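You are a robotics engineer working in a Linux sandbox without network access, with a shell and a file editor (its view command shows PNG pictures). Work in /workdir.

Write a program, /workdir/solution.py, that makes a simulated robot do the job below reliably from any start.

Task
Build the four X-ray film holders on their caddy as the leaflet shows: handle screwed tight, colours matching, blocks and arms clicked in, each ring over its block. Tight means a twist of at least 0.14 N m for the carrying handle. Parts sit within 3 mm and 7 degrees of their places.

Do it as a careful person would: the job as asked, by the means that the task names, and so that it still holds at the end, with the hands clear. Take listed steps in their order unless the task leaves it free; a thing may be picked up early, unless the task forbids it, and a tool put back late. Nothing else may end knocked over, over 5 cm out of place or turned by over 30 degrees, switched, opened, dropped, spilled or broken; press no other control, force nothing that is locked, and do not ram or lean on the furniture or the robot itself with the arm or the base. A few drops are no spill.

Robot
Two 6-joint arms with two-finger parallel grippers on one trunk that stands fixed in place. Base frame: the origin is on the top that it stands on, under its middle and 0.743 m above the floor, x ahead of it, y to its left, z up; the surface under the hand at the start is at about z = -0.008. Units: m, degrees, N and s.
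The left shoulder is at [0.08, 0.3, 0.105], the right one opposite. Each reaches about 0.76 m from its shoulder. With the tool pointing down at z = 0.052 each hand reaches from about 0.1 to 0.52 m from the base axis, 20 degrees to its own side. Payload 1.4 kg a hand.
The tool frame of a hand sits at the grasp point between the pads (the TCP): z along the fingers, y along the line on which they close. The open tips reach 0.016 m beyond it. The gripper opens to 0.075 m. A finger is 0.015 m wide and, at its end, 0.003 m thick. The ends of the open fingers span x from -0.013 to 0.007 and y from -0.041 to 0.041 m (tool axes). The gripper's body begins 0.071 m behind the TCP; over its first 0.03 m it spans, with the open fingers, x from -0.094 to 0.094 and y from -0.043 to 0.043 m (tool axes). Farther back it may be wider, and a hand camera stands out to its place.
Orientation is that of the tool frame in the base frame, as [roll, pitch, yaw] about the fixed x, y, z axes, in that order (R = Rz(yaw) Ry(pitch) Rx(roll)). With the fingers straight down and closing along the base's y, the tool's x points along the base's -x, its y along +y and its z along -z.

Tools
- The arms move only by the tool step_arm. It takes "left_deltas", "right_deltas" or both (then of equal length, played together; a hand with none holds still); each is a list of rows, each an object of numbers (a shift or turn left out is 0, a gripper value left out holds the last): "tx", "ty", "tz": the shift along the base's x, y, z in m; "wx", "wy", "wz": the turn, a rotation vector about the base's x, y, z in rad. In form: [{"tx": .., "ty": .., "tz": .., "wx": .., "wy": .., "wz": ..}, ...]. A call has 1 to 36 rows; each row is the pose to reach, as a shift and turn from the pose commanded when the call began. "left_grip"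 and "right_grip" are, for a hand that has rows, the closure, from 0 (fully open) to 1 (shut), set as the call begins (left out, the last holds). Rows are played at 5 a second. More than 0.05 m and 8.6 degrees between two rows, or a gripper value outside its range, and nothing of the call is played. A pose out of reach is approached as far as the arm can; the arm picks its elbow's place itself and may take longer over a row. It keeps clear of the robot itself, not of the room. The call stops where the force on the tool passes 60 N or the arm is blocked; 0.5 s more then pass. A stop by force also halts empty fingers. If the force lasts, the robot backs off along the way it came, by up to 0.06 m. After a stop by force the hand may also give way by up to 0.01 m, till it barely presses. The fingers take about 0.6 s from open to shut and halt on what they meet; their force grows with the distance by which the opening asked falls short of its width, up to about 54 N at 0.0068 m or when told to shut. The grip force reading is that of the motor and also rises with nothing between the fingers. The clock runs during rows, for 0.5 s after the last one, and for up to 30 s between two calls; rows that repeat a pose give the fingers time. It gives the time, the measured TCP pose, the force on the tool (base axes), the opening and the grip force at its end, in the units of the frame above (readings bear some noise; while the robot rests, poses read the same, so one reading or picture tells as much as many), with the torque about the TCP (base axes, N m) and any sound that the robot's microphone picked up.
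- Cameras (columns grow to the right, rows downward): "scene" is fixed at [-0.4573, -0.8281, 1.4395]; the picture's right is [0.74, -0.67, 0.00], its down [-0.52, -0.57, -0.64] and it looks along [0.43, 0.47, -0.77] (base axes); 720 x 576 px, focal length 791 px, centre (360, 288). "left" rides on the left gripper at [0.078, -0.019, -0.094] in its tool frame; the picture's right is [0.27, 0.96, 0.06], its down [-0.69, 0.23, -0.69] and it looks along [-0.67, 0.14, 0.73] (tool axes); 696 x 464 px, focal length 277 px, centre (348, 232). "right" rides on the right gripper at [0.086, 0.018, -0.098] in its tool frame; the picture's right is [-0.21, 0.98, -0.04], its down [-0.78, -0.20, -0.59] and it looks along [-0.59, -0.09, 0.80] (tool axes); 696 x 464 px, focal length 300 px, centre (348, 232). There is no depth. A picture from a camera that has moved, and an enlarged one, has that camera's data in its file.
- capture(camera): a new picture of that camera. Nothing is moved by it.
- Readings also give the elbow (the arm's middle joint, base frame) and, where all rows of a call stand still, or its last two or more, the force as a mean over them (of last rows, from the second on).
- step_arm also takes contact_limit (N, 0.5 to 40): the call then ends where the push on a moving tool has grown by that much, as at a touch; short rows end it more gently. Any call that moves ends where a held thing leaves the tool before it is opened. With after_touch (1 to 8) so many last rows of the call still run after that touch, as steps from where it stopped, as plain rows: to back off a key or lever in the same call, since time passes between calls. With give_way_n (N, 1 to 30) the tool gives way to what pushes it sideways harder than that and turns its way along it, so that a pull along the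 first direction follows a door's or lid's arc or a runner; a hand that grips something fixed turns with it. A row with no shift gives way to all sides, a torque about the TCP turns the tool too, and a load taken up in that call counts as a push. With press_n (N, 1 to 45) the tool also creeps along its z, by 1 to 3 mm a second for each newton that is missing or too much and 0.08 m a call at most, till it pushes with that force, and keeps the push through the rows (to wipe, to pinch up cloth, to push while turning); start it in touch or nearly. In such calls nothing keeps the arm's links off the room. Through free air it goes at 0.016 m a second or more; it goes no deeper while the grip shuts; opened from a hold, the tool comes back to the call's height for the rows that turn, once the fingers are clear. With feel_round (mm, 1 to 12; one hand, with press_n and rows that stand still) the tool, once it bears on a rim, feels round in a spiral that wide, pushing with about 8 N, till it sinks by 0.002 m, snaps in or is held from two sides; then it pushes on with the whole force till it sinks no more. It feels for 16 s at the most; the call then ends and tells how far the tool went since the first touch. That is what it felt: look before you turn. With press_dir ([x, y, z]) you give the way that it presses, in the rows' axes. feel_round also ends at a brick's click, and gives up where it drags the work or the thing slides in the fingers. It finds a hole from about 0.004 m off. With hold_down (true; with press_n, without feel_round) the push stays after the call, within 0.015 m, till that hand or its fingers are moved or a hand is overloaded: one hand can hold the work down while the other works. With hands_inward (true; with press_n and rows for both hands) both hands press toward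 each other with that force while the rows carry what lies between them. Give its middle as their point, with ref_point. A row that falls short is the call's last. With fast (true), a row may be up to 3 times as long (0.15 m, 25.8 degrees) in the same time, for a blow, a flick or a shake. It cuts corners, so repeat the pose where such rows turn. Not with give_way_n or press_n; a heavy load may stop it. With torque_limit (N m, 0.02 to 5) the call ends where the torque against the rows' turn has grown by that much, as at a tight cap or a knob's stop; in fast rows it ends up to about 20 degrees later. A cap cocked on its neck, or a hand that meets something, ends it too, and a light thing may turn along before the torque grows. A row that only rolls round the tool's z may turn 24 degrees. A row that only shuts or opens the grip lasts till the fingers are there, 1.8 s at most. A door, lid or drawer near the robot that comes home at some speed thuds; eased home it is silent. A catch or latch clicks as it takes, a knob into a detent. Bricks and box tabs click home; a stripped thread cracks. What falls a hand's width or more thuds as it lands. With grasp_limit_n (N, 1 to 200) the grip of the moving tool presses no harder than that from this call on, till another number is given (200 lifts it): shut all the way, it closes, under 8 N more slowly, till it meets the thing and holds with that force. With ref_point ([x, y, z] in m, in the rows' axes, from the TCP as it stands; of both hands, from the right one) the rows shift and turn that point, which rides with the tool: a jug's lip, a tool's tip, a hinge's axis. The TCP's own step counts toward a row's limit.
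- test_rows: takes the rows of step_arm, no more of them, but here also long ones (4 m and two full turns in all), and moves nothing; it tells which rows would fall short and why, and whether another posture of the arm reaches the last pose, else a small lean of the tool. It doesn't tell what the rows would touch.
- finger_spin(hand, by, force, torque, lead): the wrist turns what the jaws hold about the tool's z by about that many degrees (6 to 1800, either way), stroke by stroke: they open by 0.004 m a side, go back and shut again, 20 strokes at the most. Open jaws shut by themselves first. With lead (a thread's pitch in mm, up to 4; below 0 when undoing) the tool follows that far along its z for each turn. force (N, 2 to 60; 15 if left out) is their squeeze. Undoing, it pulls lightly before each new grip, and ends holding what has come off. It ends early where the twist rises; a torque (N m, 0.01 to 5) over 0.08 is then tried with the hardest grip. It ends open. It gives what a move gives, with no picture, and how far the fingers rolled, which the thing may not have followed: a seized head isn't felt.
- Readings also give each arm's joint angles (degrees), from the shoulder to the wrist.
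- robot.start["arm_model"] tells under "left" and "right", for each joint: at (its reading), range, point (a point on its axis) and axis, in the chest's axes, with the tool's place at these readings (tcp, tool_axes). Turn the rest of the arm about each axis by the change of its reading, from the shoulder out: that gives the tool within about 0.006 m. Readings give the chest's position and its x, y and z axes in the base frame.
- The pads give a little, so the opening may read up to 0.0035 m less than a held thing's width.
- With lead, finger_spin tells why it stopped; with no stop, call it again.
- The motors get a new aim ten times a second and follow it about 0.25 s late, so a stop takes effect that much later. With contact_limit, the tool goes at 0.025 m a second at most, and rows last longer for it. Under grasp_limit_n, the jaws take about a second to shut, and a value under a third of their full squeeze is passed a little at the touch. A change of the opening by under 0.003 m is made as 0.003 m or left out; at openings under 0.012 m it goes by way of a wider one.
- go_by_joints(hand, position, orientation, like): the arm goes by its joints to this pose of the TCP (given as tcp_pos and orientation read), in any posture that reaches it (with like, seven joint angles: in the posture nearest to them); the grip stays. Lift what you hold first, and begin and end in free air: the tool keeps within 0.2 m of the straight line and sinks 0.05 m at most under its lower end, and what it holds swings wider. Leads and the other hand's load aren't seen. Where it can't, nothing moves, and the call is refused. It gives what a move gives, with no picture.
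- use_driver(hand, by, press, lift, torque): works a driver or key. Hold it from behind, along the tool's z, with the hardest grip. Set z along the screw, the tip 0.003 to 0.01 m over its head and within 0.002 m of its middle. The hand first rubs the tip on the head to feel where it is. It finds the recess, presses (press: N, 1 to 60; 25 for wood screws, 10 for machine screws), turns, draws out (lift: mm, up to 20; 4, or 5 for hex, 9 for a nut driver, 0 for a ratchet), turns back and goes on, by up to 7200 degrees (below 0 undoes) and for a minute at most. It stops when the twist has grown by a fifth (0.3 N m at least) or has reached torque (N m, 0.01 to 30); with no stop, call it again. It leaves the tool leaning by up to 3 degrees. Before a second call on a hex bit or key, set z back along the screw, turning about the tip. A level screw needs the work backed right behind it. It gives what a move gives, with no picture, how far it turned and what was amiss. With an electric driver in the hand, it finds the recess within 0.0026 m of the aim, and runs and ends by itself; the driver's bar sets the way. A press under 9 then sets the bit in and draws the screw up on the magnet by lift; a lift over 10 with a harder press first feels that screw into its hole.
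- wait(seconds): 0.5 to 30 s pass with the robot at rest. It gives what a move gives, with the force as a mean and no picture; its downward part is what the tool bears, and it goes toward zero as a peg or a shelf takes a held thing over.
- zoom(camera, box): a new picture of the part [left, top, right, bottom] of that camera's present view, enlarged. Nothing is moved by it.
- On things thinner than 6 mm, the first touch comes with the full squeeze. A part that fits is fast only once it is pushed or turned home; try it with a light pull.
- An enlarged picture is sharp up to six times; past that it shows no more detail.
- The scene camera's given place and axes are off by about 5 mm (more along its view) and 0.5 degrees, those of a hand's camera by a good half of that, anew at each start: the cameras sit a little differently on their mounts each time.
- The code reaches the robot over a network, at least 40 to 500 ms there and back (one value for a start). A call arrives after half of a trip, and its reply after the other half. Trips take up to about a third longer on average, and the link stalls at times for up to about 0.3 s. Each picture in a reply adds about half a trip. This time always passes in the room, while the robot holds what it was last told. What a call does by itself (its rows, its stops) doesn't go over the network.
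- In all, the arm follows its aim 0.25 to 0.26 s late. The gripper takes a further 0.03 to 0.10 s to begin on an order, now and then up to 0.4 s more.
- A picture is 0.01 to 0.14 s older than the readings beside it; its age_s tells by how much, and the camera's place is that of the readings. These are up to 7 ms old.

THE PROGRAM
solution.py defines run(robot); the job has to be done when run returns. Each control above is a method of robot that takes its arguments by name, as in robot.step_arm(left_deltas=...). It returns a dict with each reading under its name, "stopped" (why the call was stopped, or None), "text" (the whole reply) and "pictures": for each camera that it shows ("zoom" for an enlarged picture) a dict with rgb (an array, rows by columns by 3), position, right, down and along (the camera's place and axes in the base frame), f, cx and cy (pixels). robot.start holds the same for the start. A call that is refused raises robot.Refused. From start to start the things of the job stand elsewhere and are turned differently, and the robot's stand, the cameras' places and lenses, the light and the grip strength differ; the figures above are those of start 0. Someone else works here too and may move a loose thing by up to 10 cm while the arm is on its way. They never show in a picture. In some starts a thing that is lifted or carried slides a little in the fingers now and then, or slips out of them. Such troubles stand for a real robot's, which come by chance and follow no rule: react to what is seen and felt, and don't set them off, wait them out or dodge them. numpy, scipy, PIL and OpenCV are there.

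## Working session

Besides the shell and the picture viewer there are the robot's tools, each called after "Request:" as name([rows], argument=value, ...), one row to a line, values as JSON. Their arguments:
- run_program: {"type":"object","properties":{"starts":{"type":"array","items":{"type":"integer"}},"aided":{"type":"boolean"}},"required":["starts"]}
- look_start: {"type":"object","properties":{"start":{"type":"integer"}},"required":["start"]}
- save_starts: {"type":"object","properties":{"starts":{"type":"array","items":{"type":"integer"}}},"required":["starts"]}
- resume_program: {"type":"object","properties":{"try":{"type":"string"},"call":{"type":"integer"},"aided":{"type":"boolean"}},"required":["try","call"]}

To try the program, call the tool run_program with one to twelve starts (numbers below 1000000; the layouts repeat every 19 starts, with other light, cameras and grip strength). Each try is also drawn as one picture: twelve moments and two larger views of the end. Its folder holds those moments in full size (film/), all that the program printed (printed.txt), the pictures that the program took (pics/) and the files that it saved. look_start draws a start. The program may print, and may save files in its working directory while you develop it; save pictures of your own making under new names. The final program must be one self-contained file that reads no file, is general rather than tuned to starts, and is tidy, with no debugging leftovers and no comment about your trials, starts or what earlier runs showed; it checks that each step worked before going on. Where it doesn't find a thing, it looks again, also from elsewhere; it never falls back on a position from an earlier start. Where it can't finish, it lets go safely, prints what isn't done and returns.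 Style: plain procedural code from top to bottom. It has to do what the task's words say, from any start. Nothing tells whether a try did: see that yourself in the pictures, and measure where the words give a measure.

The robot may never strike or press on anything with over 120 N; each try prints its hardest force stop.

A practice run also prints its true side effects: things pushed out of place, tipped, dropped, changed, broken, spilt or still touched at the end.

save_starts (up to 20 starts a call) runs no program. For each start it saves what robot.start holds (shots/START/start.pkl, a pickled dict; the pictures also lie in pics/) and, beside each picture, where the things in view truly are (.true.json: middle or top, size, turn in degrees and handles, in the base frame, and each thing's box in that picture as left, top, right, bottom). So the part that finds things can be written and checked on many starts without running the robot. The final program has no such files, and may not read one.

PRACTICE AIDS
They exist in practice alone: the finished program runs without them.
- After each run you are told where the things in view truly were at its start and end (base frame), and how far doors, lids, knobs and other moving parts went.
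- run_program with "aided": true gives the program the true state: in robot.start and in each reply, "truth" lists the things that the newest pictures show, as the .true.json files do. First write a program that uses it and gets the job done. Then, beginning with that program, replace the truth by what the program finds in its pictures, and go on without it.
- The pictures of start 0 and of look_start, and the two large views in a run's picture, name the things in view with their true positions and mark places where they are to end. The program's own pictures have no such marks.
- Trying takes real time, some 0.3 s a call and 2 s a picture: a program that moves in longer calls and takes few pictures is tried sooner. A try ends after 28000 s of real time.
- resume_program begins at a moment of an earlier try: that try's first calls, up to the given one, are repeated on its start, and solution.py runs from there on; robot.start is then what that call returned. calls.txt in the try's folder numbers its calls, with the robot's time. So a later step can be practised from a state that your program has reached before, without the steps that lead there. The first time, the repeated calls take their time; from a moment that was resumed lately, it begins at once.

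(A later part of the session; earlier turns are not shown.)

```bash
cd /workdir; python3 -c "
import pickle, json, numpy as np
s=pickle.load(open('shots/0/start.pkl','rb'))
for k,v in s.items():
    if k=='pictures':
        for c,p in v.items(): print(c,{a:(b if a!='rgb' else b.shape) for a,b in p.items()})
    else: print(k,':',v)
import os
for i in range(19):
    f=f'shots/{i}/pics/000_scene.true.json'
    if not os.path.exists(f): continue
    print('START',i)
    d={}
    for c in ['scene','left','right']:
        for t in json.load(open(f'shots/{i}/pics/000_{c}.true.json'))['things']: d[t['name']]=t
    for n in sorted(d, key=lambda n:n.split()[-1]):
        t=d[n]; print('  %-24s'%n,t['centre'],t['size'],t['yaw'],t['tilt'],t['foot_top_z'],{k:v for k,v in t.items() if k not in ('name','centre','size','yaw','tilt','foot_top_z','box')})
" > /tmp/o.txt; head -c 28000 /tmp/o.txt
```

```text
stopped : None
text : clock: 0.0
left_tcp_pos: [0.3911, 0.2955, 0.1218]
left_orientation: [-179.6, -1.6, -179.8]
left_wrist_force: [-1.3, 0.1, 0.7]
left_torque: [0.02, -0.03, 0.01]
left_opening: 0.075
left_grasp_force: 0.1
left_joint angles: [0.5, 24.6, 0.0, 75.6, 81.4, 89.6, 0.6]
left_elbow: [0.1898, 0.2991, 0.345]
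right_tcp_pos: [0.3965, -0.2955, 0.1244]
right_orientation: [179.7, -1.1, 180.0]
right_wrist_force: [-0.5, 0.9, 0.1]
right_torque: [-0.02, 0.0, 0.0]
right_opening: 0.075
right_grasp_force: 0.1
right_joint angles: [0.5, 25.5, 0.0, 73.6, 82.0, 89.7, 0.5]
right_elbow: [0.1943, -0.299, 0.3431]
chest position: [0.0001, 0.0, 0.105]
chest axes: [[1.0, 0.0, 0.0], [0.0, 1.0, 0.0], [0.0, 0.0, 1.0]]
clock : 0.0
left_tcp_pos : [0.3911, 0.2955, 0.1218]
left_orientation : [-179.6, -1.6, -179.8]
left_wrist_force : [-1.3, 0.1, 0.7]
left_torque : [0.02, -0.03, 0.01]
left_opening : 0.075
left_grasp_force : 0.1
left_joint angles : [0.5, 24.6, 0.0, 75.6, 81.4, 89.6, 0.6]
left_elbow : [0.1898, 0.2991, 0.345]
right_tcp_pos : [0.3965, -0.2955, 0.1244]
right_orientation : [179.7, -1.1, 180.0]
right_wrist_force : [-0.5, 0.9, 0.1]
right_torque : [-0.02, 0.0, 0.0]
right_opening : 0.075
right_grasp_force : 0.1
right_joint angles : [0.5, 25.5, 0.0, 73.6, 82.0, 89.7, 0.5]
right_elbow : [0.1943, -0.299, 0.3431]
chest position : [0.0001, 0.0, 0.105]
chest axes : [[1.0, 0.0, 0.0], [0.0, 1.0, 0.0], [0.0, 0.0, 1.0]]
scene {'position': array([-0.4573, -0.8281,  1.4395]), 'right': array([ 0.7414, -0.6711,  0.    ]), 'down': array([-0.5159, -0.57  , -0.6395]), 'along': array([ 0.4292,  0.4741, -0.7688]), 'f': 791.3, 'cx': 360.0, 'cy': 288.0, 'age_s': 0.121, 'rgb': (576, 720, 3)}
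right {'position': array([ 0.3135, -0.2791,  0.2238]), 'right': array([0.2138, 0.9759, 0.0439]), 'down': array([ 0.7919, -0.1994,  0.5772]), 'along': array([ 0.5721, -0.0885, -0.8155]), 'f': 300.5, 'cx': 348.0, 'cy': 232.0, 'age_s': 0.033, 'rgb': (464, 696, 3)}
left {'position': array([0.3155, 0.2762, 0.2182]), 'right': array([-0.271 ,  0.9609, -0.0573]), 'down': array([0.7093, 0.2396, 0.6629]), 'along': array([ 0.6507,  0.139 , -0.7465]), 'f': 276.9, 'cx': 348.0, 'cy': 232.0, 'age_s': 0.055, 'rgb': (464, 696, 3)}
arm_model : {'left': {'at': [0.48, 24.63, 0.0, 75.57, 81.41, 89.57, 0.64], 'range': [[-148.0, 173.0], [-88.0, 118.0], [0.0, 0.0], [2.0, 175.0], [-88.0, 88.0], [2.0, 178.0], [-118.0, 118.0]], 'point': [[0.06, 0.3, -0.0409], [0.08, 0.2998, 0.0], [0.08, 0.2998, 0.0], [0.19, 0.2989, 0.24], [0.4418, 0.2968, 0.2557], [0.4792, 0.2965, 0.1806], [0.4387, 0.2966, 0.1464]], 'axis': [[0.0, 0.0, -1.0], [0.0084, 1.0, 0.0], [0.0, 0.0, 0.0], [0.0084, 1.0, 0.0], [0.0084, 1.0, 0.0], [0.9996, -0.0084, -0.0281], [0.0282, 0.0072, 0.9996]], 'slides': [False, False, False, False, False, False, False], 'tcp': [0.391, 0.2955, 0.0167], 'tool_axes': [[-0.9996, -0.0027, 0.0282], [-0.0029, 1.0, -0.0071], [-0.0282, -0.0072, -0.9996]]}, 'right': {'at': [0.49, 25.51, 0.0, 73.62, 81.98, 89.65, 0.54], 'range': [[-148.0, 173.0], [-88.0, 118.0], [0.0, 0.0], [2.0, 175.0], [-88.0, 88.0], [2.0, 178.0], [-118.0, 118.0]], 'point': [[0.06, -0.3, -0.0409], [0.08, -0.2998, 0.0], [0.08, -0.2998, 0.0], [0.1937, -0.2988, 0.2383], [0.4451, -0.2967, 0.2587], [0.4832, -0.2964, 0.1839], [0.443, -0.2965, 0.1494]], 'axis': [[0.0, 0.0, 1.0], [-0.0086, 1.0, 0.0], [0.0, 0.0, 0.0], [-0.0086, 1.0, 0.0], [-0.0086, 1.0, 0.0], [-0.9998, -0.0086, 0.0194], [-0.0194, 0.0059, -0.9998]], 'slides': [False, False, False, False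, False, False, False], 'tcp': [0.3964, -0.2957, 0.0193], 'tool_axes': [[-0.9998, 0.0008, 0.0194], [0.0009, 1.0, 0.0059], [-0.0194, 0.0059, -0.9998]]}}
START 0
  blue aiming arm          [0.472, 0.261, 0.004] [0.049, 0.016, 0.105] 175.0 93 [-0.013, 0.02] {}
  yellow aiming arm        [0.487, -0.374, 0.004] [0.049, 0.016, 0.105] 83.0 88 [-0.008, 0.016] {}
  red aiming arm           [0.331, 0.423, 0.003] [0.049, 0.016, 0.105] -143.0 95 [-0.014, 0.02] {}
  green aiming arm         [0.498, -0.241, 0.004] [0.049, 0.016, 0.105] -176.0 87 [-0.008, 0.017] {}
  blue bite block          [0.172, 0.293, 0.007] [0.039, 0.025, 0.031] 154.0 79 [-0.008, 0.023] {}
  yellow bite block        [0.319, -0.224, 0.015] [0.031, 0.041, 0.031] -146.0 0 [0.0, 0.031] {}
  red bite block           [0.27, 0.284, 0.015] [0.035, 0.045, 0.031] 26.0 0 [0.0, 0.031] {}
  green bite block         [0.075, -0.144, 0.008] [0.041, 0.033, 0.031] 168.0 0 [-0.008, 0.023] {}
  film holder work board   [0.341, 0.019, 0.003] [0.775, 0.291, 0.022] -89.0 0 [-0.008, 0.015] {}
  holder caddy             [0.341, 0.046, 0.013] [0.203, 0.174, 0.025] -89.0 0 [0.0, 0.025] {}
  carrying handle          [0.375, 0.196, 0.064] [0.027, 0.027, 0.128] 35.0 0 [0.0, 0.128] {}
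  leaflet                  [0.605, 0.036, 0.125] [0.42, 0.193, 0.265] -88.0 0 [-0.008, 0.258] {}
  blue aiming ring         [0.439, 0.355, 0.007] [0.085, 0.066, 0.014] -138.0 0 [0.0, 0.014] {}
  yellow aiming ring       [0.406, -0.342, 0.007] [0.085, 0.066, 0.014] 7.0 0 [0.0, 0.014] {}
  red aiming ring          [0.178, 0.389, 0.004] [0.085, 0.066, 0.014] 93.0 10 [-0.009, 0.018] {}
  green aiming ring        [0.274, -0.374, 0.006] [0.085, 0.066, 0.014] -88.0 10 [-0.008, 0.02] {}
START 1
  blue aiming arm          [0.351, 0.205, 0.005] [0.047, 0.015, 0.101] -1.0 90 [-0.004, 0.014] {}
  yellow aiming arm        [0.379, -0.368, 0.005] [0.047, 0.015, 0.101] 32.0 90 [-0.004, 0.014] {}
  red aiming arm           [0.455, 0.218, 0.005] [0.047, 0.015, 0.101] -11.0 90 [-0.004, 0.014] {}
  green aiming arm         [0.308, -0.185, 0.005] [0.047, 0.015, 0.101] -126.0 90 [-0.004, 0.014] {}
  blue bite block          [0.169, 0.09, 0.002] [0.037, 0.024, 0.03] 47.0 96 [-0.012, 0.015] {}
  yellow bite block        [0.474, -0.382, 0.006] [0.03, 0.039, 0.03] 82.0 0 [-0.009, 0.021] {}
  red bite block           [0.161, 0.182, 0.006] [0.034, 0.043, 0.03] 176.0 0 [-0.009, 0.021] {}
  green bite block         [0.215, -0.211, 0.013] [0.039, 0.032, 0.03] -102.0 0 [-0.002, 0.028] {}
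  film holder work board   [0.348, -0.042, 0.002] [0.746, 0.28, 0.021] -97.0 0 [-0.009, 0.012] {}
  holder caddy             [0.351, -0.016, 0.011] [0.196, 0.168, 0.024] -97.0 0 [-0.002, 0.023] {}
  carrying handle          [0.402, 0.107, 0.06] [0.026, 0.026, 0.123] -148.0 0 [-0.002, 0.121] {}
  leaflet                  [0.603, -0.112, 0.124] [0.42, 0.193, 0.265] -99.0 0 [-0.009, 0.256] {}
  blue aiming ring         [0.518, 0.293, 0.005] [0.082, 0.063, 0.013] 174.0 0 [-0.002, 0.011] {}
  yellow aiming ring       [0.371, -0.449, 0.001] [0.082, 0.063, 0.013] -174.0 8 [-0.012, 0.015] {}
  red aiming ring          [0.151, -0.4, 0.002] [0.082, 0.063, 0.013] -175.0 7 [-0.011, 0.014] {}
  green aiming ring        [0.281, 0.299, 0.005] [0.082, 0.063, 0.013] 164.0 0 [-0.002, 0.011] {}
START 2
  blue aiming arm          [0.347, -0.233, 0.013] [0.05, 0.016, 0.107] -134.0 90 [0.003, 0.022] {}
  yellow aiming arm        [0.322, 0.327, 0.013] [0.05, 0.016, 0.107] -165.0 90 [0.003, 0.022] {}
  red aiming arm           [0.513, 0.4, 0.01] [0.05, 0.016, 0.107] -16.0 86 [-0.003, 0.023] {}
  green aiming arm         [0.519, -0.171, 0.008] [0.05, 0.016, 0.107] 149.0 90 [-0.003, 0.019] {}
  blue bite block          [0.29, 0.404, 0.017] [0.04, 0.026, 0.032] -40.0 96 [0.002, 0.032] {}
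  yellow bite block        [0.425, -0.226, 0.021] [0.032, 0.042, 0.032] -116.0 0 [0.005, 0.037] {}
  red bite block           [0.179, 0.171, 0.017] [0.036, 0.046, 0.032] -37.0 14 [-0.003, 0.037] {}
  green bite block         [0.161, -0.034, 0.013] [0.042, 0.034, 0.032] 25.0 0 [-0.003, 0.029] {}
  film holder work board   [0.356, 0.106, 0.009] [0.795, 0.298, 0.023] -91.0 0 [-0.003, 0.02] {}
  holder caddy             [0.356, 0.134, 0.018] [0.209, 0.179, 0.026] -91.0 0 [0.005, 0.031] {}
  carrying handle          [0.4, 0.267, 0.071] [0.028, 0.028, 0.131] -7.0 0 [0.005, 0.137] {}
  blue aiming ring         [0.237, -0.21, 0.012] [0.087, 0.068, 0.014] -98.0 0 [0.005, 0.019] {}
  yellow aiming ring       [0.432, -0.303, 0.011] [0.087, 0.068, 0.014] 109.0 9 [-0.004, 0.026] {}
  red aiming ring          [0.163, 0.38, 0.004] [0.087, 0.068, 0.014] 6.0 0 [-0.003, 0.011] {}
  green aiming ring        [0.337, 0.458, 0.012] [0.087, 0.068, 0.014] -91.0 0 [0.005, 0.019] {}
  goods tray               [0.351, -0.231, -0.113] [0.205, 0.293, 0.01] -97.0 0 [-0.119, -0.108] {}
START 3
  blue aiming arm          [0.537, 0.318, 0.004] [0.049, 0.015, 0.104] 69.0 88 [-0.008, 0.016] {}
  yellow aiming arm        [0.48, -0.337, 0.006] [0.049, 0.015, 0.104] -30.0 85 [-0.015, 0.026] {}
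  red aiming arm           [0.417, 0.239, 0.007] [0.049, 0.015, 0.104] -106.0 90 [-0.002, 0.017] {}
  green aiming arm         [0.367, -0.295, 0.006] [0.049, 0.015, 0.104] 117.0 94 [-0.005, 0.018] {}
  blue bite block          [0.175, 0.26, 0.004] [0.039, 0.025, 0.031] -119.0 96 [-0.01, 0.018] {}
  yellow bite block        [0.323, -0.29, 0.016] [0.031, 0.041, 0.031] 144.0 0 [0.0, 0.031] {}
  red bite block           [0.243, -0.275, 0.016] [0.035, 0.044, 0.031] 90.0 0 [0.0, 0.031] {}
  green bite block         [0.24, 0.07, 0.016] [0.041, 0.033, 0.031] -166.0 0 [0.0, 0.031] {}
  film holder work board   [0.36, -0.045, 0.004] [0.773, 0.29, 0.022] -95.0 0 [-0.008, 0.015] {}
  holder caddy             [0.362, -0.018, 0.013] [0.203, 0.174, 0.025] -95.0 0 [0.0, 0.025] {}
  carrying handle          [0.448, 0.112, 0.064] [0.027, 0.027, 0.128] -46.0 0 [0.0, 0.128] {}
  blue aiming ring         [0.351, 0.321, 0.007] [0.085, 0.066, 0.014] -96.0 0 [0.0, 0.014] {}
  yellow aiming ring       [0.399, -0.394, 0.007] [0.085, 0.066, 0.014] 78.0 0 [0.0, 0.014] {}
  red aiming ring          [0.132, 0.17, -0.001] [0.085, 0.066, 0.014] 21.0 0 [-0.008, 0.006] {}
  green aiming ring        [0.251, -0.444, 0.004] [0.085, 0.066, 0.014] -169.0 9 [-0.01, 0.017] {}
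  goods tray               [0.332, -0.394, -0.119] [0.19, 0.294, 0.01] -95.0 0 [-0.124, -0.114] {}
START 4
  blue aiming arm          [0.446, 0.28, 0.008] [0.049, 0.015, 0.104] -171.0 90 [-0.002, 0.018] {}
  yellow aiming arm        [0.445, -0.163, 0.008] [0.049, 0.015, 0.104] -4.0 90 [-0.001, 0.018] {}
  red aiming arm           [0.461, 0.366, 0.008] [0.049, 0.015, 0.104] 43.0 90 [-0.001, 0.018] {}
  green aiming arm         [0.274, -0.138, 0.008] [0.049, 0.015, 0.104] -23.0 90 [-0.001, 0.018] {}
  blue bite block          [0.186, 0.332, 0.013] [0.038, 0.025, 0.031] 55.0 96 [-0.002, 0.027] {}
  yellow bite block        [0.493, -0.227, 0.014] [0.031, 0.04, 0.031] 115.0 15 [-0.007, 0.034] {}
  red bite block           [0.249, 0.431, 0.017] [0.035, 0.044, 0.031] 147.0 0 [0.001, 0.032] {}
  green bite block         [0.165, -0.184, 0.013] [0.04, 0.033, 0.031] 126.0 15 [-0.007, 0.033] {}
  film holder work board   [0.324, 0.058, 0.005] [0.769, 0.288, 0.022] -89.0 0 [-0.006, 0.016] {}
  holder caddy             [0.323, 0.084, 0.014] [0.202, 0.173, 0.025] -89.0 0 [0.001, 0.026] {}
  carrying handle          [0.379, 0.218, 0.065] [0.027, 0.027, 0.127] -30.0 0 [0.001, 0.128] {}
  leaflet                  [0.593, 0.07, 0.126] [0.42, 0.193, 0.265] -90.0 0 [-0.006, 0.259] {}
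  blue aiming ring         [0.36, 0.414, 0.008] [0.084, 0.065, 0.013] 128.0 0 [0.001, 0.015] {}
  yellow aiming ring       [0.382, -0.32, 0.008] [0.084, 0.065, 0.013] -168.0 0 [0.001, 0.015] {}
  red aiming ring          [0.159, 0.411, 0.006] [0.084, 0.065, 0.013] -95.0 9 [-0.007, 0.018] {}
  green aiming ring        [0.263, -0.248, 0.008] [0.084, 0.065, 0.013] -37.0 0 [0.001, 0.015] {}
START 6
  blue aiming arm          [0.271, 0.419, 0.002] [0.048, 0.015, 0.103] -137.0 97 [-0.015, 0.019] {}
  yellow aiming arm        [0.368, -0.347, -0.002] [0.048, 0.015, 0.103] -115.0 90 [-0.011, 0.008] {}
  red aiming arm           [0.292, 0.265, 0.006] [0.048, 0.015, 0.103] 124.0 90 [-0.003, 0.015] {}
  green aiming arm         [0.5, -0.353, -0.002] [0.048, 0.015, 0.103] 74.0 97 [-0.017, 0.014] {}
  blue bite block          [0.183, 0.336, 0.011] [0.038, 0.025, 0.031] 44.0 83 [-0.009, 0.03] {}
  yellow bite block        [0.525, -0.211, 0.011] [0.031, 0.04, 0.031] -118.0 15 [-0.009, 0.031] {}
  red bite block           [0.188, 0.15, 0.013] [0.034, 0.044, 0.031] -43.0 15 [-0.009, 0.035] {}
  green bite block         [0.133, -0.133, 0.007] [0.04, 0.032, 0.031] 10.0 0 [-0.009, 0.022] {}
  film holder work board   [0.346, 0.044, 0.002] [0.763, 0.286, 0.022] -86.0 0 [-0.009, 0.013] {}
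  holder caddy             [0.344, 0.071, 0.011] [0.2, 0.172, 0.025] -86.0 0 [-0.001, 0.024] {}
  carrying handle          [0.375, 0.205, 0.062] [0.027, 0.027, 0.126] 155.0 0 [-0.001, 0.125] {}
  leaflet                  [0.608, 0.048, 0.124] [0.42, 0.193, 0.265] -85.0 0 [-0.009, 0.257] {}
  blue aiming ring         [0.364, 0.456, 0.003] [0.084, 0.065, 0.013] 76.0 6 [-0.009, 0.015] {}
  yellow aiming ring       [0.376, -0.275, 0.006] [0.084, 0.065, 0.013] -50.0 0 [-0.001, 0.012] {}
  red aiming ring          [0.209, 0.442, 0.003] [0.084, 0.065, 0.013] -63.0 7 [-0.01, 0.016] {}
  green aiming ring        [0.23, -0.305, 0.006] [0.084, 0.065, 0.013] 140.0 0 [-0.001, 0.012] {}
START 7
  blue aiming arm          [0.394, 0.388, 0.002] [0.049, 0.016, 0.105] 146.0 97 [-0.015, 0.018] {}
  yellow aiming arm        [0.344, -0.298, 0.006] [0.049, 0.016, 0.105] 176.0 90 [-0.003, 0.015] {}
  red aiming arm           [0.311, 0.17, 0.006] [0.049, 0.016, 0.105] 18.0 90 [-0.003, 0.015] {}
  green aiming arm         [0.311, -0.148, 0.006] [0.049, 0.016, 0.105] -95.0 90 [-0.003, 0.015] {}
  blue bite block          [0.196, 0.324, 0.007] [0.039, 0.025, 0.031] -35.0 99 [-0.013, 0.027] {}
  yellow bite block        [0.304, -0.283, 0.015] [0.031, 0.041, 0.031] -9.0 0 [-0.001, 0.03] {}
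  green bite block         [0.229, -0.198, 0.015] [0.041, 0.033, 0.031] -73.0 0 [-0.001, 0.03] {}
  film holder work board   [0.346, -0.021, 0.002] [0.777, 0.291, 0.022] -92.0 0 [-0.009, 0.014] {}
  holder caddy             [0.347, 0.006, 0.012] [0.204, 0.175, 0.025] -92.0 0 [-0.001, 0.024] {}
  carrying handle          [0.387, 0.147, 0.063] [0.027, 0.027, 0.128] -118.0 0 [-0.001, 0.127] {}
  leaflet                  [0.605, -0.044, 0.124] [0.42, 0.193, 0.265] -91.0 0 [-0.009, 0.257] {}
  blue aiming ring         [0.316, 0.385, 0.003] [0.085, 0.066, 0.014] 4.0 9 [-0.01, 0.016] {}
  yellow aiming ring       [0.276, 0.271, 0.006] [0.085, 0.066, 0.014] -24.0 0 [-0.001, 0.013] {}
  red aiming ring          [0.423, -0.376, 0.006] [0.085, 0.066, 0.014] -73.0 0 [-0.001, 0.013] {}
  green aiming ring        [0.228, -0.423, 0.003] [0.085, 0.066, 0.014] -38.0 10 [-0.012, 0.018] {}
START 8
  blue aiming arm          [0.336, 0.501, 0.009] [0.049, 0.015, 0.104] -102.0 90 [-0.005, 0.023] {}
  yellow aiming arm        [0.536, -0.132, 0.008] [0.049, 0.015, 0.104] 164.0 88 [-0.004, 0.02] {}
  red aiming arm           [0.338, 0.362, 0.011] [0.049, 0.015, 0.104] 15.0 90 [0.002, 0.021] {}
  green aiming arm         [0.42, -0.149, 0.058] [0.049, 0.015, 0.104] -87.0 0 [0.006, 0.111] {}
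  blue bite block          [0.288, 0.334, 0.016] [0.039, 0.025, 0.031] 119.0 96 [0.002, 0.03] {}
  yellow bite block        [0.261, -0.113, 0.02] [0.031, 0.04, 0.031] -75.0 0 [0.005, 0.035] {}
  red bite block           [0.147, 0.227, 0.012] [0.035, 0.044, 0.031] 58.0 0 [-0.003, 0.028] {}
  green bite block         [0.367, -0.252, 0.02] [0.04, 0.033, 0.031] 79.0 0 [0.005, 0.035] {}
  film holder work board   [0.362, 0.108, 0.008] [0.771, 0.289, 0.022] -87.0 0 [-0.003, 0.019] {}
  holder caddy             [0.36, 0.135, 0.017] [0.202, 0.173, 0.025] -87.0 0 [0.005, 0.03] {}
  carrying handle          [0.409, 0.285, 0.068] [0.027, 0.027, 0.127] -126.0 0 [0.005, 0.132] {}
  leaflet                  [0.616, 0.123, 0.129] [0.42, 0.193, 0.265] -87.0 0 [-0.003, 0.262] {}
  blue aiming ring         [0.451, 0.451, 0.011] [0.085, 0.066, 0.013] -40.0 0 [0.005, 0.018] {}
  yellow aiming ring       [0.489, -0.224, 0.011] [0.085, 0.066, 0.013] -88.0 0 [0.005, 0.018] {}
  red aiming ring          [0.232, 0.432, 0.011] [0.085, 0.066, 0.013] 25.0 0 [0.005, 0.018] {}
  green aiming ring        [0.249, -0.258, 0.011] [0.085, 0.066, 0.013] -180.0 0 [0.005, 0.018] {}
START 9
  blue aiming arm          [0.427, 0.365, 0.006] [0.05, 0.016, 0.106] -177.0 90 [-0.006, 0.017] {}
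  yellow aiming arm        [0.364, -0.422, 0.006] [0.05, 0.016, 0.106] 21.0 97 [-0.009, 0.02] {}
  red aiming arm           [0.402, 0.209, 0.007] [0.05, 0.016, 0.106] -173.0 90 [-0.003, 0.016] {}
  green aiming arm         [0.29, -0.305, 0.007] [0.05, 0.016, 0.106] 103.0 90 [-0.003, 0.016] {}
  blue bite block          [0.203, 0.305, 0.011] [0.039, 0.026, 0.031] -179.0 96 [-0.003, 0.026] {}
  yellow bite block        [0.201, 0.207, 0.015] [0.031, 0.041, 0.031] -136.0 0 [0.0, 0.031] {}
  red bite block           [0.299, -0.213, 0.015] [0.035, 0.045, 0.031] -175.0 0 [0.0, 0.031] {}
  green bite block         [0.193, -0.209, 0.015] [0.041, 0.033, 0.031] -63.0 0 [0.0, 0.031] {}
  film holder work board   [0.33, -0.026, 0.003] [0.787, 0.295, 0.023] -93.0 0 [-0.008, 0.014] {}
  holder caddy             [0.331, 0.001, 0.012] [0.207, 0.177, 0.026] -93.0 0 [0.0, 0.025] {}
  carrying handle          [0.391, 0.136, 0.065] [0.028, 0.028, 0.13] -102.0 0 [0.0, 0.13] {}
  leaflet                  [0.592, -0.071, 0.124] [0.42, 0.193, 0.265] -94.0 0 [-0.008, 0.257] {}
  blue aiming ring         [0.503, 0.325, 0.005] [0.086, 0.067, 0.014] -84.0 11 [-0.009, 0.019] {}
  yellow aiming ring       [0.381, -0.367, 0.007] [0.086, 0.067, 0.014] 168.0 0 [0.0, 0.013] {}
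  red aiming ring          [0.279, 0.353, 0.007] [0.086, 0.067, 0.014] 95.0 0 [0.0, 0.013] {}
  green aiming ring        [0.184, -0.421, 0.005] [0.086, 0.067, 0.014] 109.0 9 [-0.01, 0.021] {}
START 10
  blue aiming arm          [0.487, 0.336, 0.006] [0.048, 0.015, 0.103] -130.0 90 [-0.003, 0.015] {}
  yellow aiming arm        [0.458, -0.239, 0.004] [0.048, 0.015, 0.103] -123.0 83 [-0.01, 0.017] {}
  red aiming arm           [0.335, 0.348, 0.006] [0.048, 0.015, 0.103] -86.0 90 [-0.003, 0.015] {}
  green aiming arm         [0.446, -0.316, -0.002] [0.048, 0.015, 0.103] -100.0 90 [-0.011, 0.007] {}
  blue bite block          [0.215, 0.31, 0.006] [0.038, 0.025, 0.03] 119.0 80 [-0.009, 0.021] {}
  yellow bite block        [0.3, -0.157, 0.014] [0.03, 0.04, 0.03] 175.0 0 [-0.001, 0.029] {}
  red bite block           [0.254, 0.216, 0.014] [0.034, 0.044, 0.03] -8.0 0 [-0.001, 0.029] {}
  green bite block         [0.105, -0.022, 0.007] [0.04, 0.032, 0.03] 108.0 0 [-0.009, 0.022] {}
  film holder work board   [0.354, 0.078, 0.002] [0.76, 0.285, 0.022] -96.0 0 [-0.009, 0.013] {}
  holder caddy             [0.356, 0.104, 0.011] [0.2, 0.171, 0.025] -96.0 0 [-0.001, 0.024] {}
  carrying handle          [0.418, 0.231, 0.062] [0.027, 0.027, 0.125] -75.0 0 [-0.001, 0.124] {}
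  leaflet                  [0.613, 0.04, 0.124] [0.42, 0.193, 0.265] -96.0 0 [-0.009, 0.257] {}
  blue aiming ring         [0.192, -0.249, 0.006] [0.083, 0.065, 0.013] 166.0 0 [-0.001, 0.012] {}
  yellow aiming ring       [0.357, -0.29, 0.006] [0.083, 0.065, 0.013] 54.0 0 [-0.001, 0.012] {}
  red aiming ring          [0.251, 0.391, 0.006] [0.083, 0.065, 0.013] 81.0 0 [-0.001, 0.012] {}
  green aiming ring        [0.38, 0.446, 0.006] [0.083, 0.065, 0.013] 120.0 0 [-0.001, 0.012] {}
START 11
  blue aiming arm          [0.429, 0.336, 0.007] [0.047, 0.015, 0.101] -177.0 90 [-0.002, 0.016] {}
  yellow aiming arm        [0.46, -0.412, 0.004] [0.047, 0.015, 0.101] -13.0 96 [-0.013, 0.02] {}
  red aiming arm           [0.39, 0.208, 0.013] [0.047, 0.015, 0.101] -84.0 90 [0.001, 0.026] {}
  green aiming arm         [0.494, -0.278, 0.005] [0.047, 0.015, 0.101] -43.0 83 [-0.014, 0.025] {}
  blue bite block          [0.284, 0.231, 0.012] [0.037, 0.024, 0.03] -150.0 96 [-0.002, 0.025] {}
  yellow bite block        [0.263, -0.181, 0.016] [0.03, 0.039, 0.03] 96.0 0 [0.001, 0.031] {}
  red bite block           [0.226, 0.278, 0.014] [0.034, 0.043, 0.03] -120.0 14 [-0.007, 0.035] {}
  green bite block         [0.323, -0.283, 0.016] [0.039, 0.032, 0.03] 163.0 0 [0.001, 0.031] {}
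  film holder work board   [0.363, -0.016, 0.004] [0.748, 0.28, 0.021] -92.0 0 [-0.007, 0.015] {}
  holder caddy             [0.364, 0.01, 0.013] [0.196, 0.168, 0.024] -92.0 0 [0.001, 0.025] {}
  carrying handle          [0.432, 0.134, 0.062] [0.026, 0.026, 0.123] -52.0 0 [0.001, 0.124] {}
  leaflet                  [0.618, -0.027, 0.126] [0.42, 0.193, 0.265] -92.0 0 [-0.007, 0.258] {}
  blue aiming ring         [0.515, 0.286, 0.007] [0.082, 0.064, 0.013] -91.0 0 [0.001, 0.014] {}
  yellow aiming ring       [0.381, -0.402, 0.006] [0.082, 0.064, 0.013] 68.0 9 [-0.008, 0.019] {}
  red aiming ring          [0.256, 0.398, 0.0] [0.082, 0.064, 0.013] 11.0 0 [-0.007, 0.006] {}
  green aiming ring        [0.192, -0.347, 0.005] [0.082, 0.064, 0.013] 63.0 8 [-0.008, 0.018] {}
START 12
  blue aiming arm          [0.375, 0.362, 0.002] [0.048, 0.015, 0.102] 44.0 88 [-0.008, 0.011] {}
  yellow aiming arm        [0.285, -0.281, 0.007] [0.048, 0.015, 0.102] -165.0 90 [-0.001, 0.016] {}
  red aiming arm           [0.31, 0.204, 0.007] [0.048, 0.015, 0.102] 164.0 90 [-0.002, 0.016] {}
  green aiming arm         [0.371, -0.257, 0.044] [0.048, 0.015, 0.102] 130.0 18 [-0.012, 0.099] {}
  blue bite block          [0.18, 0.019, 0.008] [0.038, 0.024, 0.03] -83.0 113 [-0.01, 0.026] {}
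  yellow bite block        [0.269, -0.244, 0.015] [0.03, 0.04, 0.03] -45.0 0 [0.0, 0.03] {}
  red bite block           [0.171, 0.136, 0.012] [0.034, 0.043, 0.03] 136.0 10 [-0.007, 0.032] {}
  green bite block         [0.205, -0.187, 0.015] [0.04, 0.032, 0.03] -110.0 0 [0.0, 0.03] {}
  film holder work board   [0.325, -0.045, 0.004] [0.754, 0.283, 0.022] -93.0 0 [-0.007, 0.014] {}
  holder caddy             [0.326, -0.018, 0.013] [0.198, 0.17, 0.024] -93.0 0 [0.0, 0.025] {}
  carrying handle          [0.369, 0.134, 0.062] [0.026, 0.026, 0.124] -81.0 0 [0.0, 0.125] {}
  leaflet                  [0.59, -0.039, 0.125] [0.42, 0.193, 0.265] -92.0 0 [-0.007, 0.258] {}
  blue aiming ring         [0.485, 0.294, 0.006] [0.083, 0.064, 0.013] -1.0 10 [-0.007, 0.02] {}
  yellow aiming ring       [0.473, -0.379, 0.004] [0.083, 0.064, 0.013] -149.0 7 [-0.009, 0.017] {}
  red aiming ring          [0.181, 0.311, 0.005] [0.083, 0.064, 0.013] 6.0 7 [-0.008, 0.017] {}
  green aiming ring        [0.223, -0.466, -0.001] [0.083, 0.064, 0.013] 98.0 0 [-0.007, 0.006] {}
START 13
  blue aiming arm          [0.338, 0.324, 0.005] [0.048, 0.015, 0.103] 2.0 83 [-0.009, 0.018] {}
  yellow aiming arm        [0.419, -0.344, 0.007] [0.048, 0.015, 0.103] -176.0 90 [-0.002, 0.016] {}
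  red aiming arm           [0.403, 0.203, 0.017] [0.048, 0.015, 0.103] 84.0 81 [-0.002, 0.036] {}
  green aiming arm         [0.308, -0.166, 0.007] [0.048, 0.015, 0.103] -130.0 90 [-0.002, 0.016] {}
  blue bite block          [0.327, -0.247, 0.011] [0.038, 0.025, 0.031] 180.0 96 [-0.003, 0.025] {}
  yellow bite block        [0.288, 0.182, 0.015] [0.031, 0.04, 0.031] -58.0 0 [0.0, 0.031] {}
  red bite block           [0.243, -0.2, 0.015] [0.034, 0.044, 0.031] -33.0 0 [0.0, 0.031] {}
  green bite block         [0.304, 0.265, 0.015] [0.04, 0.032, 0.031] 144.0 0 [0.0, 0.031] {}
  film holder work board   [0.355, -0.043, 0.003] [0.763, 0.286, 0.022] -96.0 0 [-0.008, 0.014] {}
  holder caddy             [0.358, -0.016, 0.012] [0.2, 0.172, 0.025] -96.0 0 [0.0, 0.025] {}
  carrying handle          [0.444, 0.108, 0.063] [0.027, 0.027, 0.126] -160.0 0 [0.0, 0.126] {}
  leaflet                  [0.609, -0.068, 0.125] [0.42, 0.193, 0.265] -96.0 0 [-0.008, 0.258] {}
  blue aiming ring         [0.426, 0.309, 0.007] [0.084, 0.065, 0.013] -51.0 0 [0.0, 0.013] {}
  yellow aiming ring       [0.356, -0.379, 0.007] [0.084, 0.065, 0.013] -66.0 0 [0.0, 0.013] {}
  red aiming ring          [0.162, 0.121, -0.001] [0.084, 0.065, 0.013] 140.0 0 [-0.008, 0.006] {}
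  green aiming ring        [0.186, -0.363, 0.007] [0.084, 0.065, 0.013] -49.0 0 [0.0, 0.013] {}
START 14
  blue aiming arm          [0.4, 0.277, 0.056] [0.048, 0.015, 0.103] -2.0 0 [0.005, 0.108] {}
  yellow aiming arm        [0.314, -0.291, 0.01] [0.048, 0.015, 0.103] 171.0 90 [0.0, 0.019] {}
  red aiming arm           [0.301, 0.275, 0.01] [0.048, 0.015, 0.103] 31.0 90 [0.0, 0.019] {}
  green aiming arm         [0.287, -0.212, 0.01] [0.048, 0.015, 0.103] -27.0 90 [0.0, 0.019] {}
  blue bite block          [0.179, 0.192, 0.014] [0.038, 0.025, 0.031] 33.0 96 [0.0, 0.028] {}
  yellow bite block        [0.371, -0.282, 0.018] [0.031, 0.04, 0.031] 89.0 0 [0.003, 0.033] {}
  red bite block           [0.163, 0.253, 0.018] [0.034, 0.044, 0.031] 90.0 0 [0.003, 0.033] {}
  green bite block         [0.216, -0.204, 0.018] [0.04, 0.032, 0.031] 54.0 0 [0.003, 0.033] {}
  film holder work board   [0.297, 0.033, 0.006] [0.764, 0.287, 0.022] -92.0 0 [-0.005, 0.017] {}
  holder caddy             [0.298, 0.06, 0.015] [0.201, 0.172, 0.025] -92.0 0 [0.003, 0.028] {}
  carrying handle          [0.354, 0.217, 0.066] [0.027, 0.027, 0.126] 68.0 0 [0.003, 0.129] {}
  leaflet                  [0.557, 0.016, 0.128] [0.42, 0.193, 0.265] -92.0 0 [-0.005, 0.26] {}
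  blue aiming ring         [0.425, 0.431, 0.006] [0.084, 0.065, 0.013] 158.0 9 [-0.007, 0.02] {}
  yellow aiming ring       [0.443, -0.314, 0.007] [0.084, 0.065, 0.013] -93.0 10 [-0.005, 0.02] {}
  red aiming ring          [0.242, 0.356, 0.009] [0.084, 0.065, 0.013] 179.0 0 [0.003, 0.016] {}
  green aiming ring        [0.192, -0.341, 0.009] [0.084, 0.065, 0.013] 179.0 0 [0.003, 0.016] {}
START 15
  blue aiming arm          [0.395, 0.327, 0.014] [0.049, 0.016, 0.105] 111.0 87 [0.003, 0.024] {}
  yellow aiming arm        [0.394, -0.148, 0.017] [0.049, 0.016, 0.105] -96.0 90 [0.004, 0.03] {}
  red aiming arm           [0.33, 0.329, 0.011] [0.049, 0.016, 0.105] 18.0 90 [0.001, 0.02] {}
  green aiming arm         [0.507, -0.145, 0.008] [0.049, 0.016, 0.105] -179.0 88 [-0.005, 0.02] {}
  blue bite block          [0.265, 0.38, 0.015] [0.039, 0.025, 0.031] 45.0 96 [0.001, 0.029] {}
  yellow bite block        [0.476, -0.295, 0.016] [0.031, 0.041, 0.031] -22.0 12 [-0.004, 0.036] {}
  red bite block           [0.146, 0.192, 0.012] [0.035, 0.045, 0.031] -120.0 0 [-0.004, 0.027] {}
  green bite block         [0.134, -0.082, 0.012] [0.041, 0.033, 0.031] -5.0 0 [-0.004, 0.027] {}
  film holder work board   [0.357, 0.112, 0.007] [0.78, 0.292, 0.022] -90.0 0 [-0.004, 0.018] {}
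  holder caddy             [0.357, 0.139, 0.016] [0.205, 0.175, 0.025] -90.0 0 [0.004, 0.029] {}
  carrying handle          [0.394, 0.292, 0.068] [0.027, 0.027, 0.129] 86.0 0 [0.004, 0.132] {}
  leaflet                  [0.626, 0.126, 0.129] [0.42, 0.193, 0.265] -90.0 0 [-0.004, 0.261] {}
  blue aiming ring         [0.326, -0.207, 0.011] [0.086, 0.066, 0.014] 37.0 0 [0.004, 0.017] {}
  yellow aiming ring       [0.438, 0.5, 0.011] [0.086, 0.066, 0.014] -43.0 0 [0.004, 0.017] {}
  red aiming ring          [0.236, 0.459, 0.011] [0.086, 0.066, 0.014] 87.0 0 [0.004, 0.017] {}
  green aiming ring        [0.218, -0.292, 0.008] [0.086, 0.066, 0.014] 44.0 8 [-0.005, 0.022] {}
START 16
  blue aiming arm          [0.333, 0.271, 0.006] [0.048, 0.015, 0.103] -5.0 90 [-0.004, 0.015] {}
  yellow aiming arm        [0.404, -0.391, 0.004] [0.048, 0.015, 0.103] -77.0 83 [-0.01, 0.018] {}
  red aiming arm           [0.405, 0.306, 0.003] [0.048, 0.015, 0.103] 55.0 86 [-0.01, 0.016] {}
  green aiming arm         [0.235, -0.416, 0.006] [0.048, 0.015, 0.103] 62.0 90 [-0.004, 0.015] {}
  blue bite block          [0.083, 0.069, 0.002] [0.038, 0.025, 0.031] 164.0 96 [-0.012, 0.016] {}
  yellow bite block        [0.291, -0.38, 0.014] [0.031, 0.04, 0.031] -109.0 0 [-0.001, 0.029] {}
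  red bite block           [0.2, 0.222, 0.014] [0.034, 0.044, 0.031] -124.0 0 [-0.001, 0.029] {}
  film holder work board   [0.303, -0.065, 0.002] [0.765, 0.287, 0.022] -97.0 0 [-0.009, 0.013] {}
  holder caddy             [0.307, -0.039, 0.011] [0.201, 0.172, 0.025] -97.0 0 [-0.001, 0.024] {}
  carrying handle          [0.396, 0.086, 0.062] [0.02
```

```bash
cd /workdir; tail -c +27900 /tmp/o.txt; cat > solution.py <<'EOF'
import numpy as np
def run(robot):
    print([m for m in dir(robot) if not m.startswith('_')])
    for box in ([340,95,560,271],[360,100,480,196],[420,140,540,236],[290,230,420,334],[200,170,360,298],[410,310,560,430]):
        r=robot.zoom(camera='scene',box=box)
        print(r['text'])
        print({k:(v if k!='rgb' else v.shape) for k,v in r['pictures']['zoom'].items()})
        print(r.keys())
    print(robot.start.get('truth'))
    r=robot.step_arm(left_deltas=[{'tz':0.04},{'tz':0.08}],right_deltas=[{'tz':0.04},{'tz':0.08}])
    print(r['text']); print(r.keys(), r['pictures'].keys())
    r=robot.test_rows(left_deltas=[{'tz':0.04},{'tz':0.5}])
    print(r)
    r=robot.capture(camera='left')
    print(r['text']); print(r.keys(), r['pictures'].keys())
    r=robot.wait(seconds=0.5)
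    print(r['text']); print(r.keys(), r['pictures'].keys())
EOF
```

```text
.201, 0.172, 0.025] -97.0 0 [-0.001, 0.024] {}
  carrying handle          [0.396, 0.086, 0.062] [0.027, 0.027, 0.126] 59.0 0 [-0.001, 0.125] {}
  leaflet                  [0.572, -0.082, 0.124] [0.42, 0.193, 0.265] -97.0 0 [-0.009, 0.257] {}
  blue aiming ring         [0.495, 0.268, 0.005] [0.084, 0.065, 0.013] 135.0 10 [-0.011, 0.02] {}
  yellow aiming ring       [0.386, -0.473, 0.003] [0.084, 0.065, 0.013] -174.0 8 [-0.01, 0.016] {}
  red aiming ring          [0.234, 0.313, 0.006] [0.084, 0.065, 0.013] -47.0 0 [-0.001, 0.012] {}
  green aiming ring        [0.132, -0.464, -0.002] [0.084, 0.065, 0.013] 13.0 0 [-0.009, 0.005] {}
START 17
  blue aiming arm          [0.471, 0.431, 0.008] [0.047, 0.015, 0.1] -16.0 86 [-0.004, 0.02] {}
  yellow aiming arm        [0.484, -0.229, 0.008] [0.047, 0.015, 0.1] 164.0 83 [-0.005, 0.022] {}
  red aiming arm           [0.319, 0.44, 0.011] [0.047, 0.015, 0.1] 178.0 90 [0.002, 0.02] {}
  green aiming arm         [0.398, -0.205, 0.011] [0.047, 0.015, 0.1] -165.0 90 [0.002, 0.02] {}
  blue bite block          [0.18, 0.307, 0.011] [0.037, 0.024, 0.03] -67.0 113 [-0.006, 0.028] {}
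  yellow bite block        [0.473, -0.136, 0.018] [0.03, 0.039, 0.03] -61.0 20 [-0.004, 0.041] {}
  red bite block           [0.246, 0.397, 0.019] [0.033, 0.043, 0.03] 32.0 0 [0.004, 0.034] {}
  green bite block         [0.171, 0.005, 0.015] [0.039, 0.032, 0.03] -72.0 18 [-0.004, 0.034] {}
  film holder work board   [0.329, 0.138, 0.007] [0.744, 0.279, 0.021] -90.0 0 [-0.004, 0.018] {}
  holder caddy             [0.329, 0.164, 0.016] [0.195, 0.167, 0.024] -90.0 0 [0.004, 0.028] {}
  carrying handle          [0.381, 0.288, 0.065] [0.026, 0.026, 0.123] 168.0 0 [0.004, 0.127] {}
  leaflet                  [0.59, 0.143, 0.129] [0.42, 0.193, 0.265] -91.0 0 [-0.004, 0.262] {}
  blue aiming ring         [0.397, 0.539, 0.006] [0.082, 0.063, 0.013] 28.0 8 [-0.006, 0.019] {}
  yellow aiming ring       [0.296, -0.178, 0.01] [0.082, 0.063, 0.013] -131.0 0 [0.004, 0.017] {}
  red aiming ring          [0.228, 0.534, 0.008] [0.082, 0.063, 0.013] 115.0 7 [-0.005, 0.02] {}
  green aiming ring        [0.227, -0.234, 0.01] [0.082, 0.063, 0.013] 80.0 0 [0.004, 0.017] {}
START 18
  blue aiming arm          [0.533, 0.214, 0.002] [0.047, 0.015, 0.102] 66.0 98 [-0.014, 0.019] {}
  yellow aiming arm        [0.515, -0.351, -0.002] [0.047, 0.015, 0.102] 130.0 96 [-0.017, 0.013] {}
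  red aiming arm           [0.363, 0.172, 0.006] [0.047, 0.015, 0.102] -2.0 90 [-0.003, 0.015] {}
  green aiming arm         [0.41, -0.254, 0.006] [0.047, 0.015, 0.102] -26.0 90 [-0.003, 0.015] {}
  blue bite block          [0.216, 0.242, 0.006] [0.038, 0.024, 0.03] 109.0 80 [-0.009, 0.02] {}
  yellow bite block        [0.327, -0.193, 0.014] [0.03, 0.04, 0.03] 143.0 0 [-0.001, 0.029] {}
  red bite block           [0.207, 0.095, 0.007] [0.034, 0.043, 0.03] 167.0 0 [-0.008, 0.022] {}
  film holder work board   [0.363, -0.037, 0.002] [0.752, 0.282, 0.022] -93.0 0 [-0.008, 0.013] {}
  holder caddy             [0.364, -0.01, 0.011] [0.198, 0.169, 0.024] -93.0 0 [-0.001, 0.023] {}
  carrying handle          [0.444, 0.129, 0.061] [0.026, 0.026, 0.124] -50.0 0 [-0.001, 0.123] {}
  leaflet                  [0.63, -0.059, 0.124] [0.42, 0.193, 0.265] -94.0 0 [-0.008, 0.257] {}
  blue aiming ring         [0.507, 0.315, 0.006] [0.083, 0.064, 0.013] -92.0 0 [-0.001, 0.012] {}
  yellow aiming ring       [0.284, -0.301, 0.006] [0.083, 0.064, 0.013] -103.0 0 [-0.001, 0.012] {}
  red aiming ring          [0.281, 0.366, 0.003] [0.083, 0.064, 0.013] 114.0 7 [-0.01, 0.016] {}
  green aiming ring        [0.377, -0.383, 0.006] [0.083, 0.064, 0.013] 159.0 0 [-0.001, 0.012] {}
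```

Request:
run_program(starts=[0], aided=true)

```text
start 0: the program ran to its end; ended at 6 s after 10 calls; force stops 0; side effects: none; picture: runs/002_start0/film.png
truly, at the start (base frame, m): blue aiming ring middle [0.439, 0.355, 0.007], turned -138.0 degrees; yellow aiming ring middle [0.406, -0.342, 0.007], turned 7.0 degrees; red aiming ring middle [0.178, 0.389, 0.004], turned 93.0 degrees; green aiming ring middle [0.274, -0.374, 0.006], turned -88.0 degrees; carrying handle middle [0.375, 0.196, 0.064], turned 35.0 degrees; blue bite block middle [0.172, 0.293, 0.007], turned 154.0 degrees; blue aiming arm middle [0.472, 0.261, 0.004], turned 175.0 degrees; yellow bite block middle [0.319, -0.224, 0.015], turned -146.0 degrees; yellow aiming arm middle [0.487, -0.374, 0.004], turned 83.0 degrees; red bite block middle [0.27, 0.284, 0.015], turned 26.0 degrees; red aiming arm middle [0.331, 0.423, 0.003], turned -143.0 degrees; green bite block middle [0.075, -0.144, 0.008], turned 168.0 degrees; green aiming arm middle [0.498, -0.241, 0.004], turned -176.0 degrees; holder caddy middle [0.341, 0.046, 0.013], turned -89.0 degrees; film holder work board middle [0.341, 0.019, 0.003], turned -89.0 degrees; leaflet middle [0.605, 0.036, 0.125], turned -88.0 degrees
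truly, at the end (base frame, m): blue aiming ring middle [0.439, 0.355, 0.007], turned -138.0 degrees; yellow aiming ring middle [0.406, -0.342, 0.007], turned 7.0 degrees; red aiming ring middle [0.178, 0.389, 0.004], turned 93.0 degrees; green aiming ring middle [0.274, -0.374, 0.006], turned -88.0 degrees; carrying handle middle [0.375, 0.196, 0.064], turned 35.0 degrees; blue bite block middle [0.172, 0.293, 0.007], turned 154.0 degrees; blue aiming arm middle [0.472, 0.261, 0.004], turned 175.0 degrees; yellow bite block middle [0.319, -0.224, 0.015], turned -146.0 degrees; yellow aiming arm middle [0.487, -0.374, 0.004], turned 83.0 degrees; red bite block middle [0.27, 0.284, 0.015], turned 26.0 degrees; red aiming arm middle [0.331, 0.423, 0.003], turned -143.0 degrees; green bite block middle [0.075, -0.144, 0.008], turned 168.0 degrees; green aiming arm middle [0.498, -0.241, 0.004], turned -176.0 degrees; holder caddy middle [0.341, 0.046, 0.013], turned -89.0 degrees; film holder work board middle [0.341, 0.019, 0.003], turned -89.0 degrees; leaflet middle [0.605, 0.036, 0.125], turned -88.0 degrees
}, {'name': 'yellow aiming arm', 'centre': [0.487, -0.374, 0.004], 'size': [0.049, 0.016, 0.105], 'yaw': 83.0, 'tilt': 88, 'foot_top_z': [-0.008, 0.016]}, {'name': 'red bite block', 'centre': [0.27, 0.284, 0.015], 'size': [0.035, 0.045, 0.031], 'yaw': 26.0, 'tilt': 0, 'foot_top_z': [0.0, 0.031]}, {'name': 'red aiming arm', 'centre': [0.331, 0.423, 0.003], 'size': [0.049, 0.016, 0.105], 'yaw': -143.0, 'tilt': 95, 'foot_top_z': [-0.014, 0.02]}, {'name': 'green bite block', 'centre': [0.075, -0.144, 0.008], 'size': [0.041, 0.033, 0.031], 'yaw': 168.0, 'tilt': 0, 'foot_top_z': [-0.008, 0.023]}, {'name': 'green aiming arm', 'centre': [0.498, -0.241, 0.004], 'size': [0.049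, 0.016, 0.105], 'yaw': -176.0, 'tilt': 87, 'foot_top_z': [-0.008, 0.017]}, {'name': 'holder caddy', 'centre': [0.341, 0.046, 0.013], 'size': [0.203, 0.174, 0.025], 'yaw': -89.0, 'tilt': 0, 'foot_top_z': [0.0, 0.025]}, {'name': 'film holder work board', 'centre': [0.341, 0.019, 0.003], 'size': [0.775, 0.291, 0.022], 'yaw': -89.0, 'tilt': 0, 'foot_top_z': [-0.008, 0.015]}, {'name': 'leaflet', 'centre': [0.605, 0.036, 0.125], 'size': [0.42, 0.193, 0.265], 'yaw': -88.0, 'tilt': 0, 'foot_top_z': [-0.008, 0.258]}], 'pictures': {}}
taken
dict_keys(['stopped', 'text', 'taken', 'truth', 'pictures']) dict_keys(['left'])
clock: 6.0
left_tcp_pos: [0.3901, 0.2958, 0.1485]
left_orientation: [-179.6, -1.3, -179.8]
left_wrist_force: [-3.7, -0.2, -2.4]
left_mean force: [-4.07, -0.15, -2.76]
left_torque: [0.02, -0.03, 0.04]
left_opening: 0.075
left_grasp_force: 0.1
left_joint angles: [0.4, 24.9, 0.0, 69.1, 87.4, 89.6, 0.6]
left_elbow: [0.1911, 0.299, 0.345]
right_tcp_pos: [0.396, -0.2956, 0.1505]
right_orientation: [179.6, -0.5, -180.0]
right_wrist_force: [-3.8, 0.0, -1.2]
right_mean force: [-4.1, 0.2, -1.65]
right_torque: [-0.02, -0.04, 0.0]
right_opening: 0.075
right_grasp_force: 0.0
right_joint angles: [0.5, 25.7, 0.0, 67.2, 87.6, 89.6, 0.5]
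right_elbow: [0.195, -0.2991, 0.3429]
chest position: [0.0001, 0.0, 0.105]
chest axes: [[1.0, 0.0, 0.0], [0.0, 1.0, 0.0], [0.0, 0.0, 1.0]]
dict_keys(['stopped', 'text', 'clock', 'left_tcp_pos', 'left_orientation', 'left_wrist_force', 'left_mean force', 'left_torque', 'left_opening', 'left_grasp_force', 'left_joint angles', 'left_elbow', 'right_tcp_pos', 'right_orientation', 'right_wrist_force', 'right_mean force', 'right_torque', 'right_opening', 'right_grasp_force', 'right_joint angles', 'right_elbow', 'chest position', 'chest axes', 'truth', 'pictures']) dict_keys([])
```

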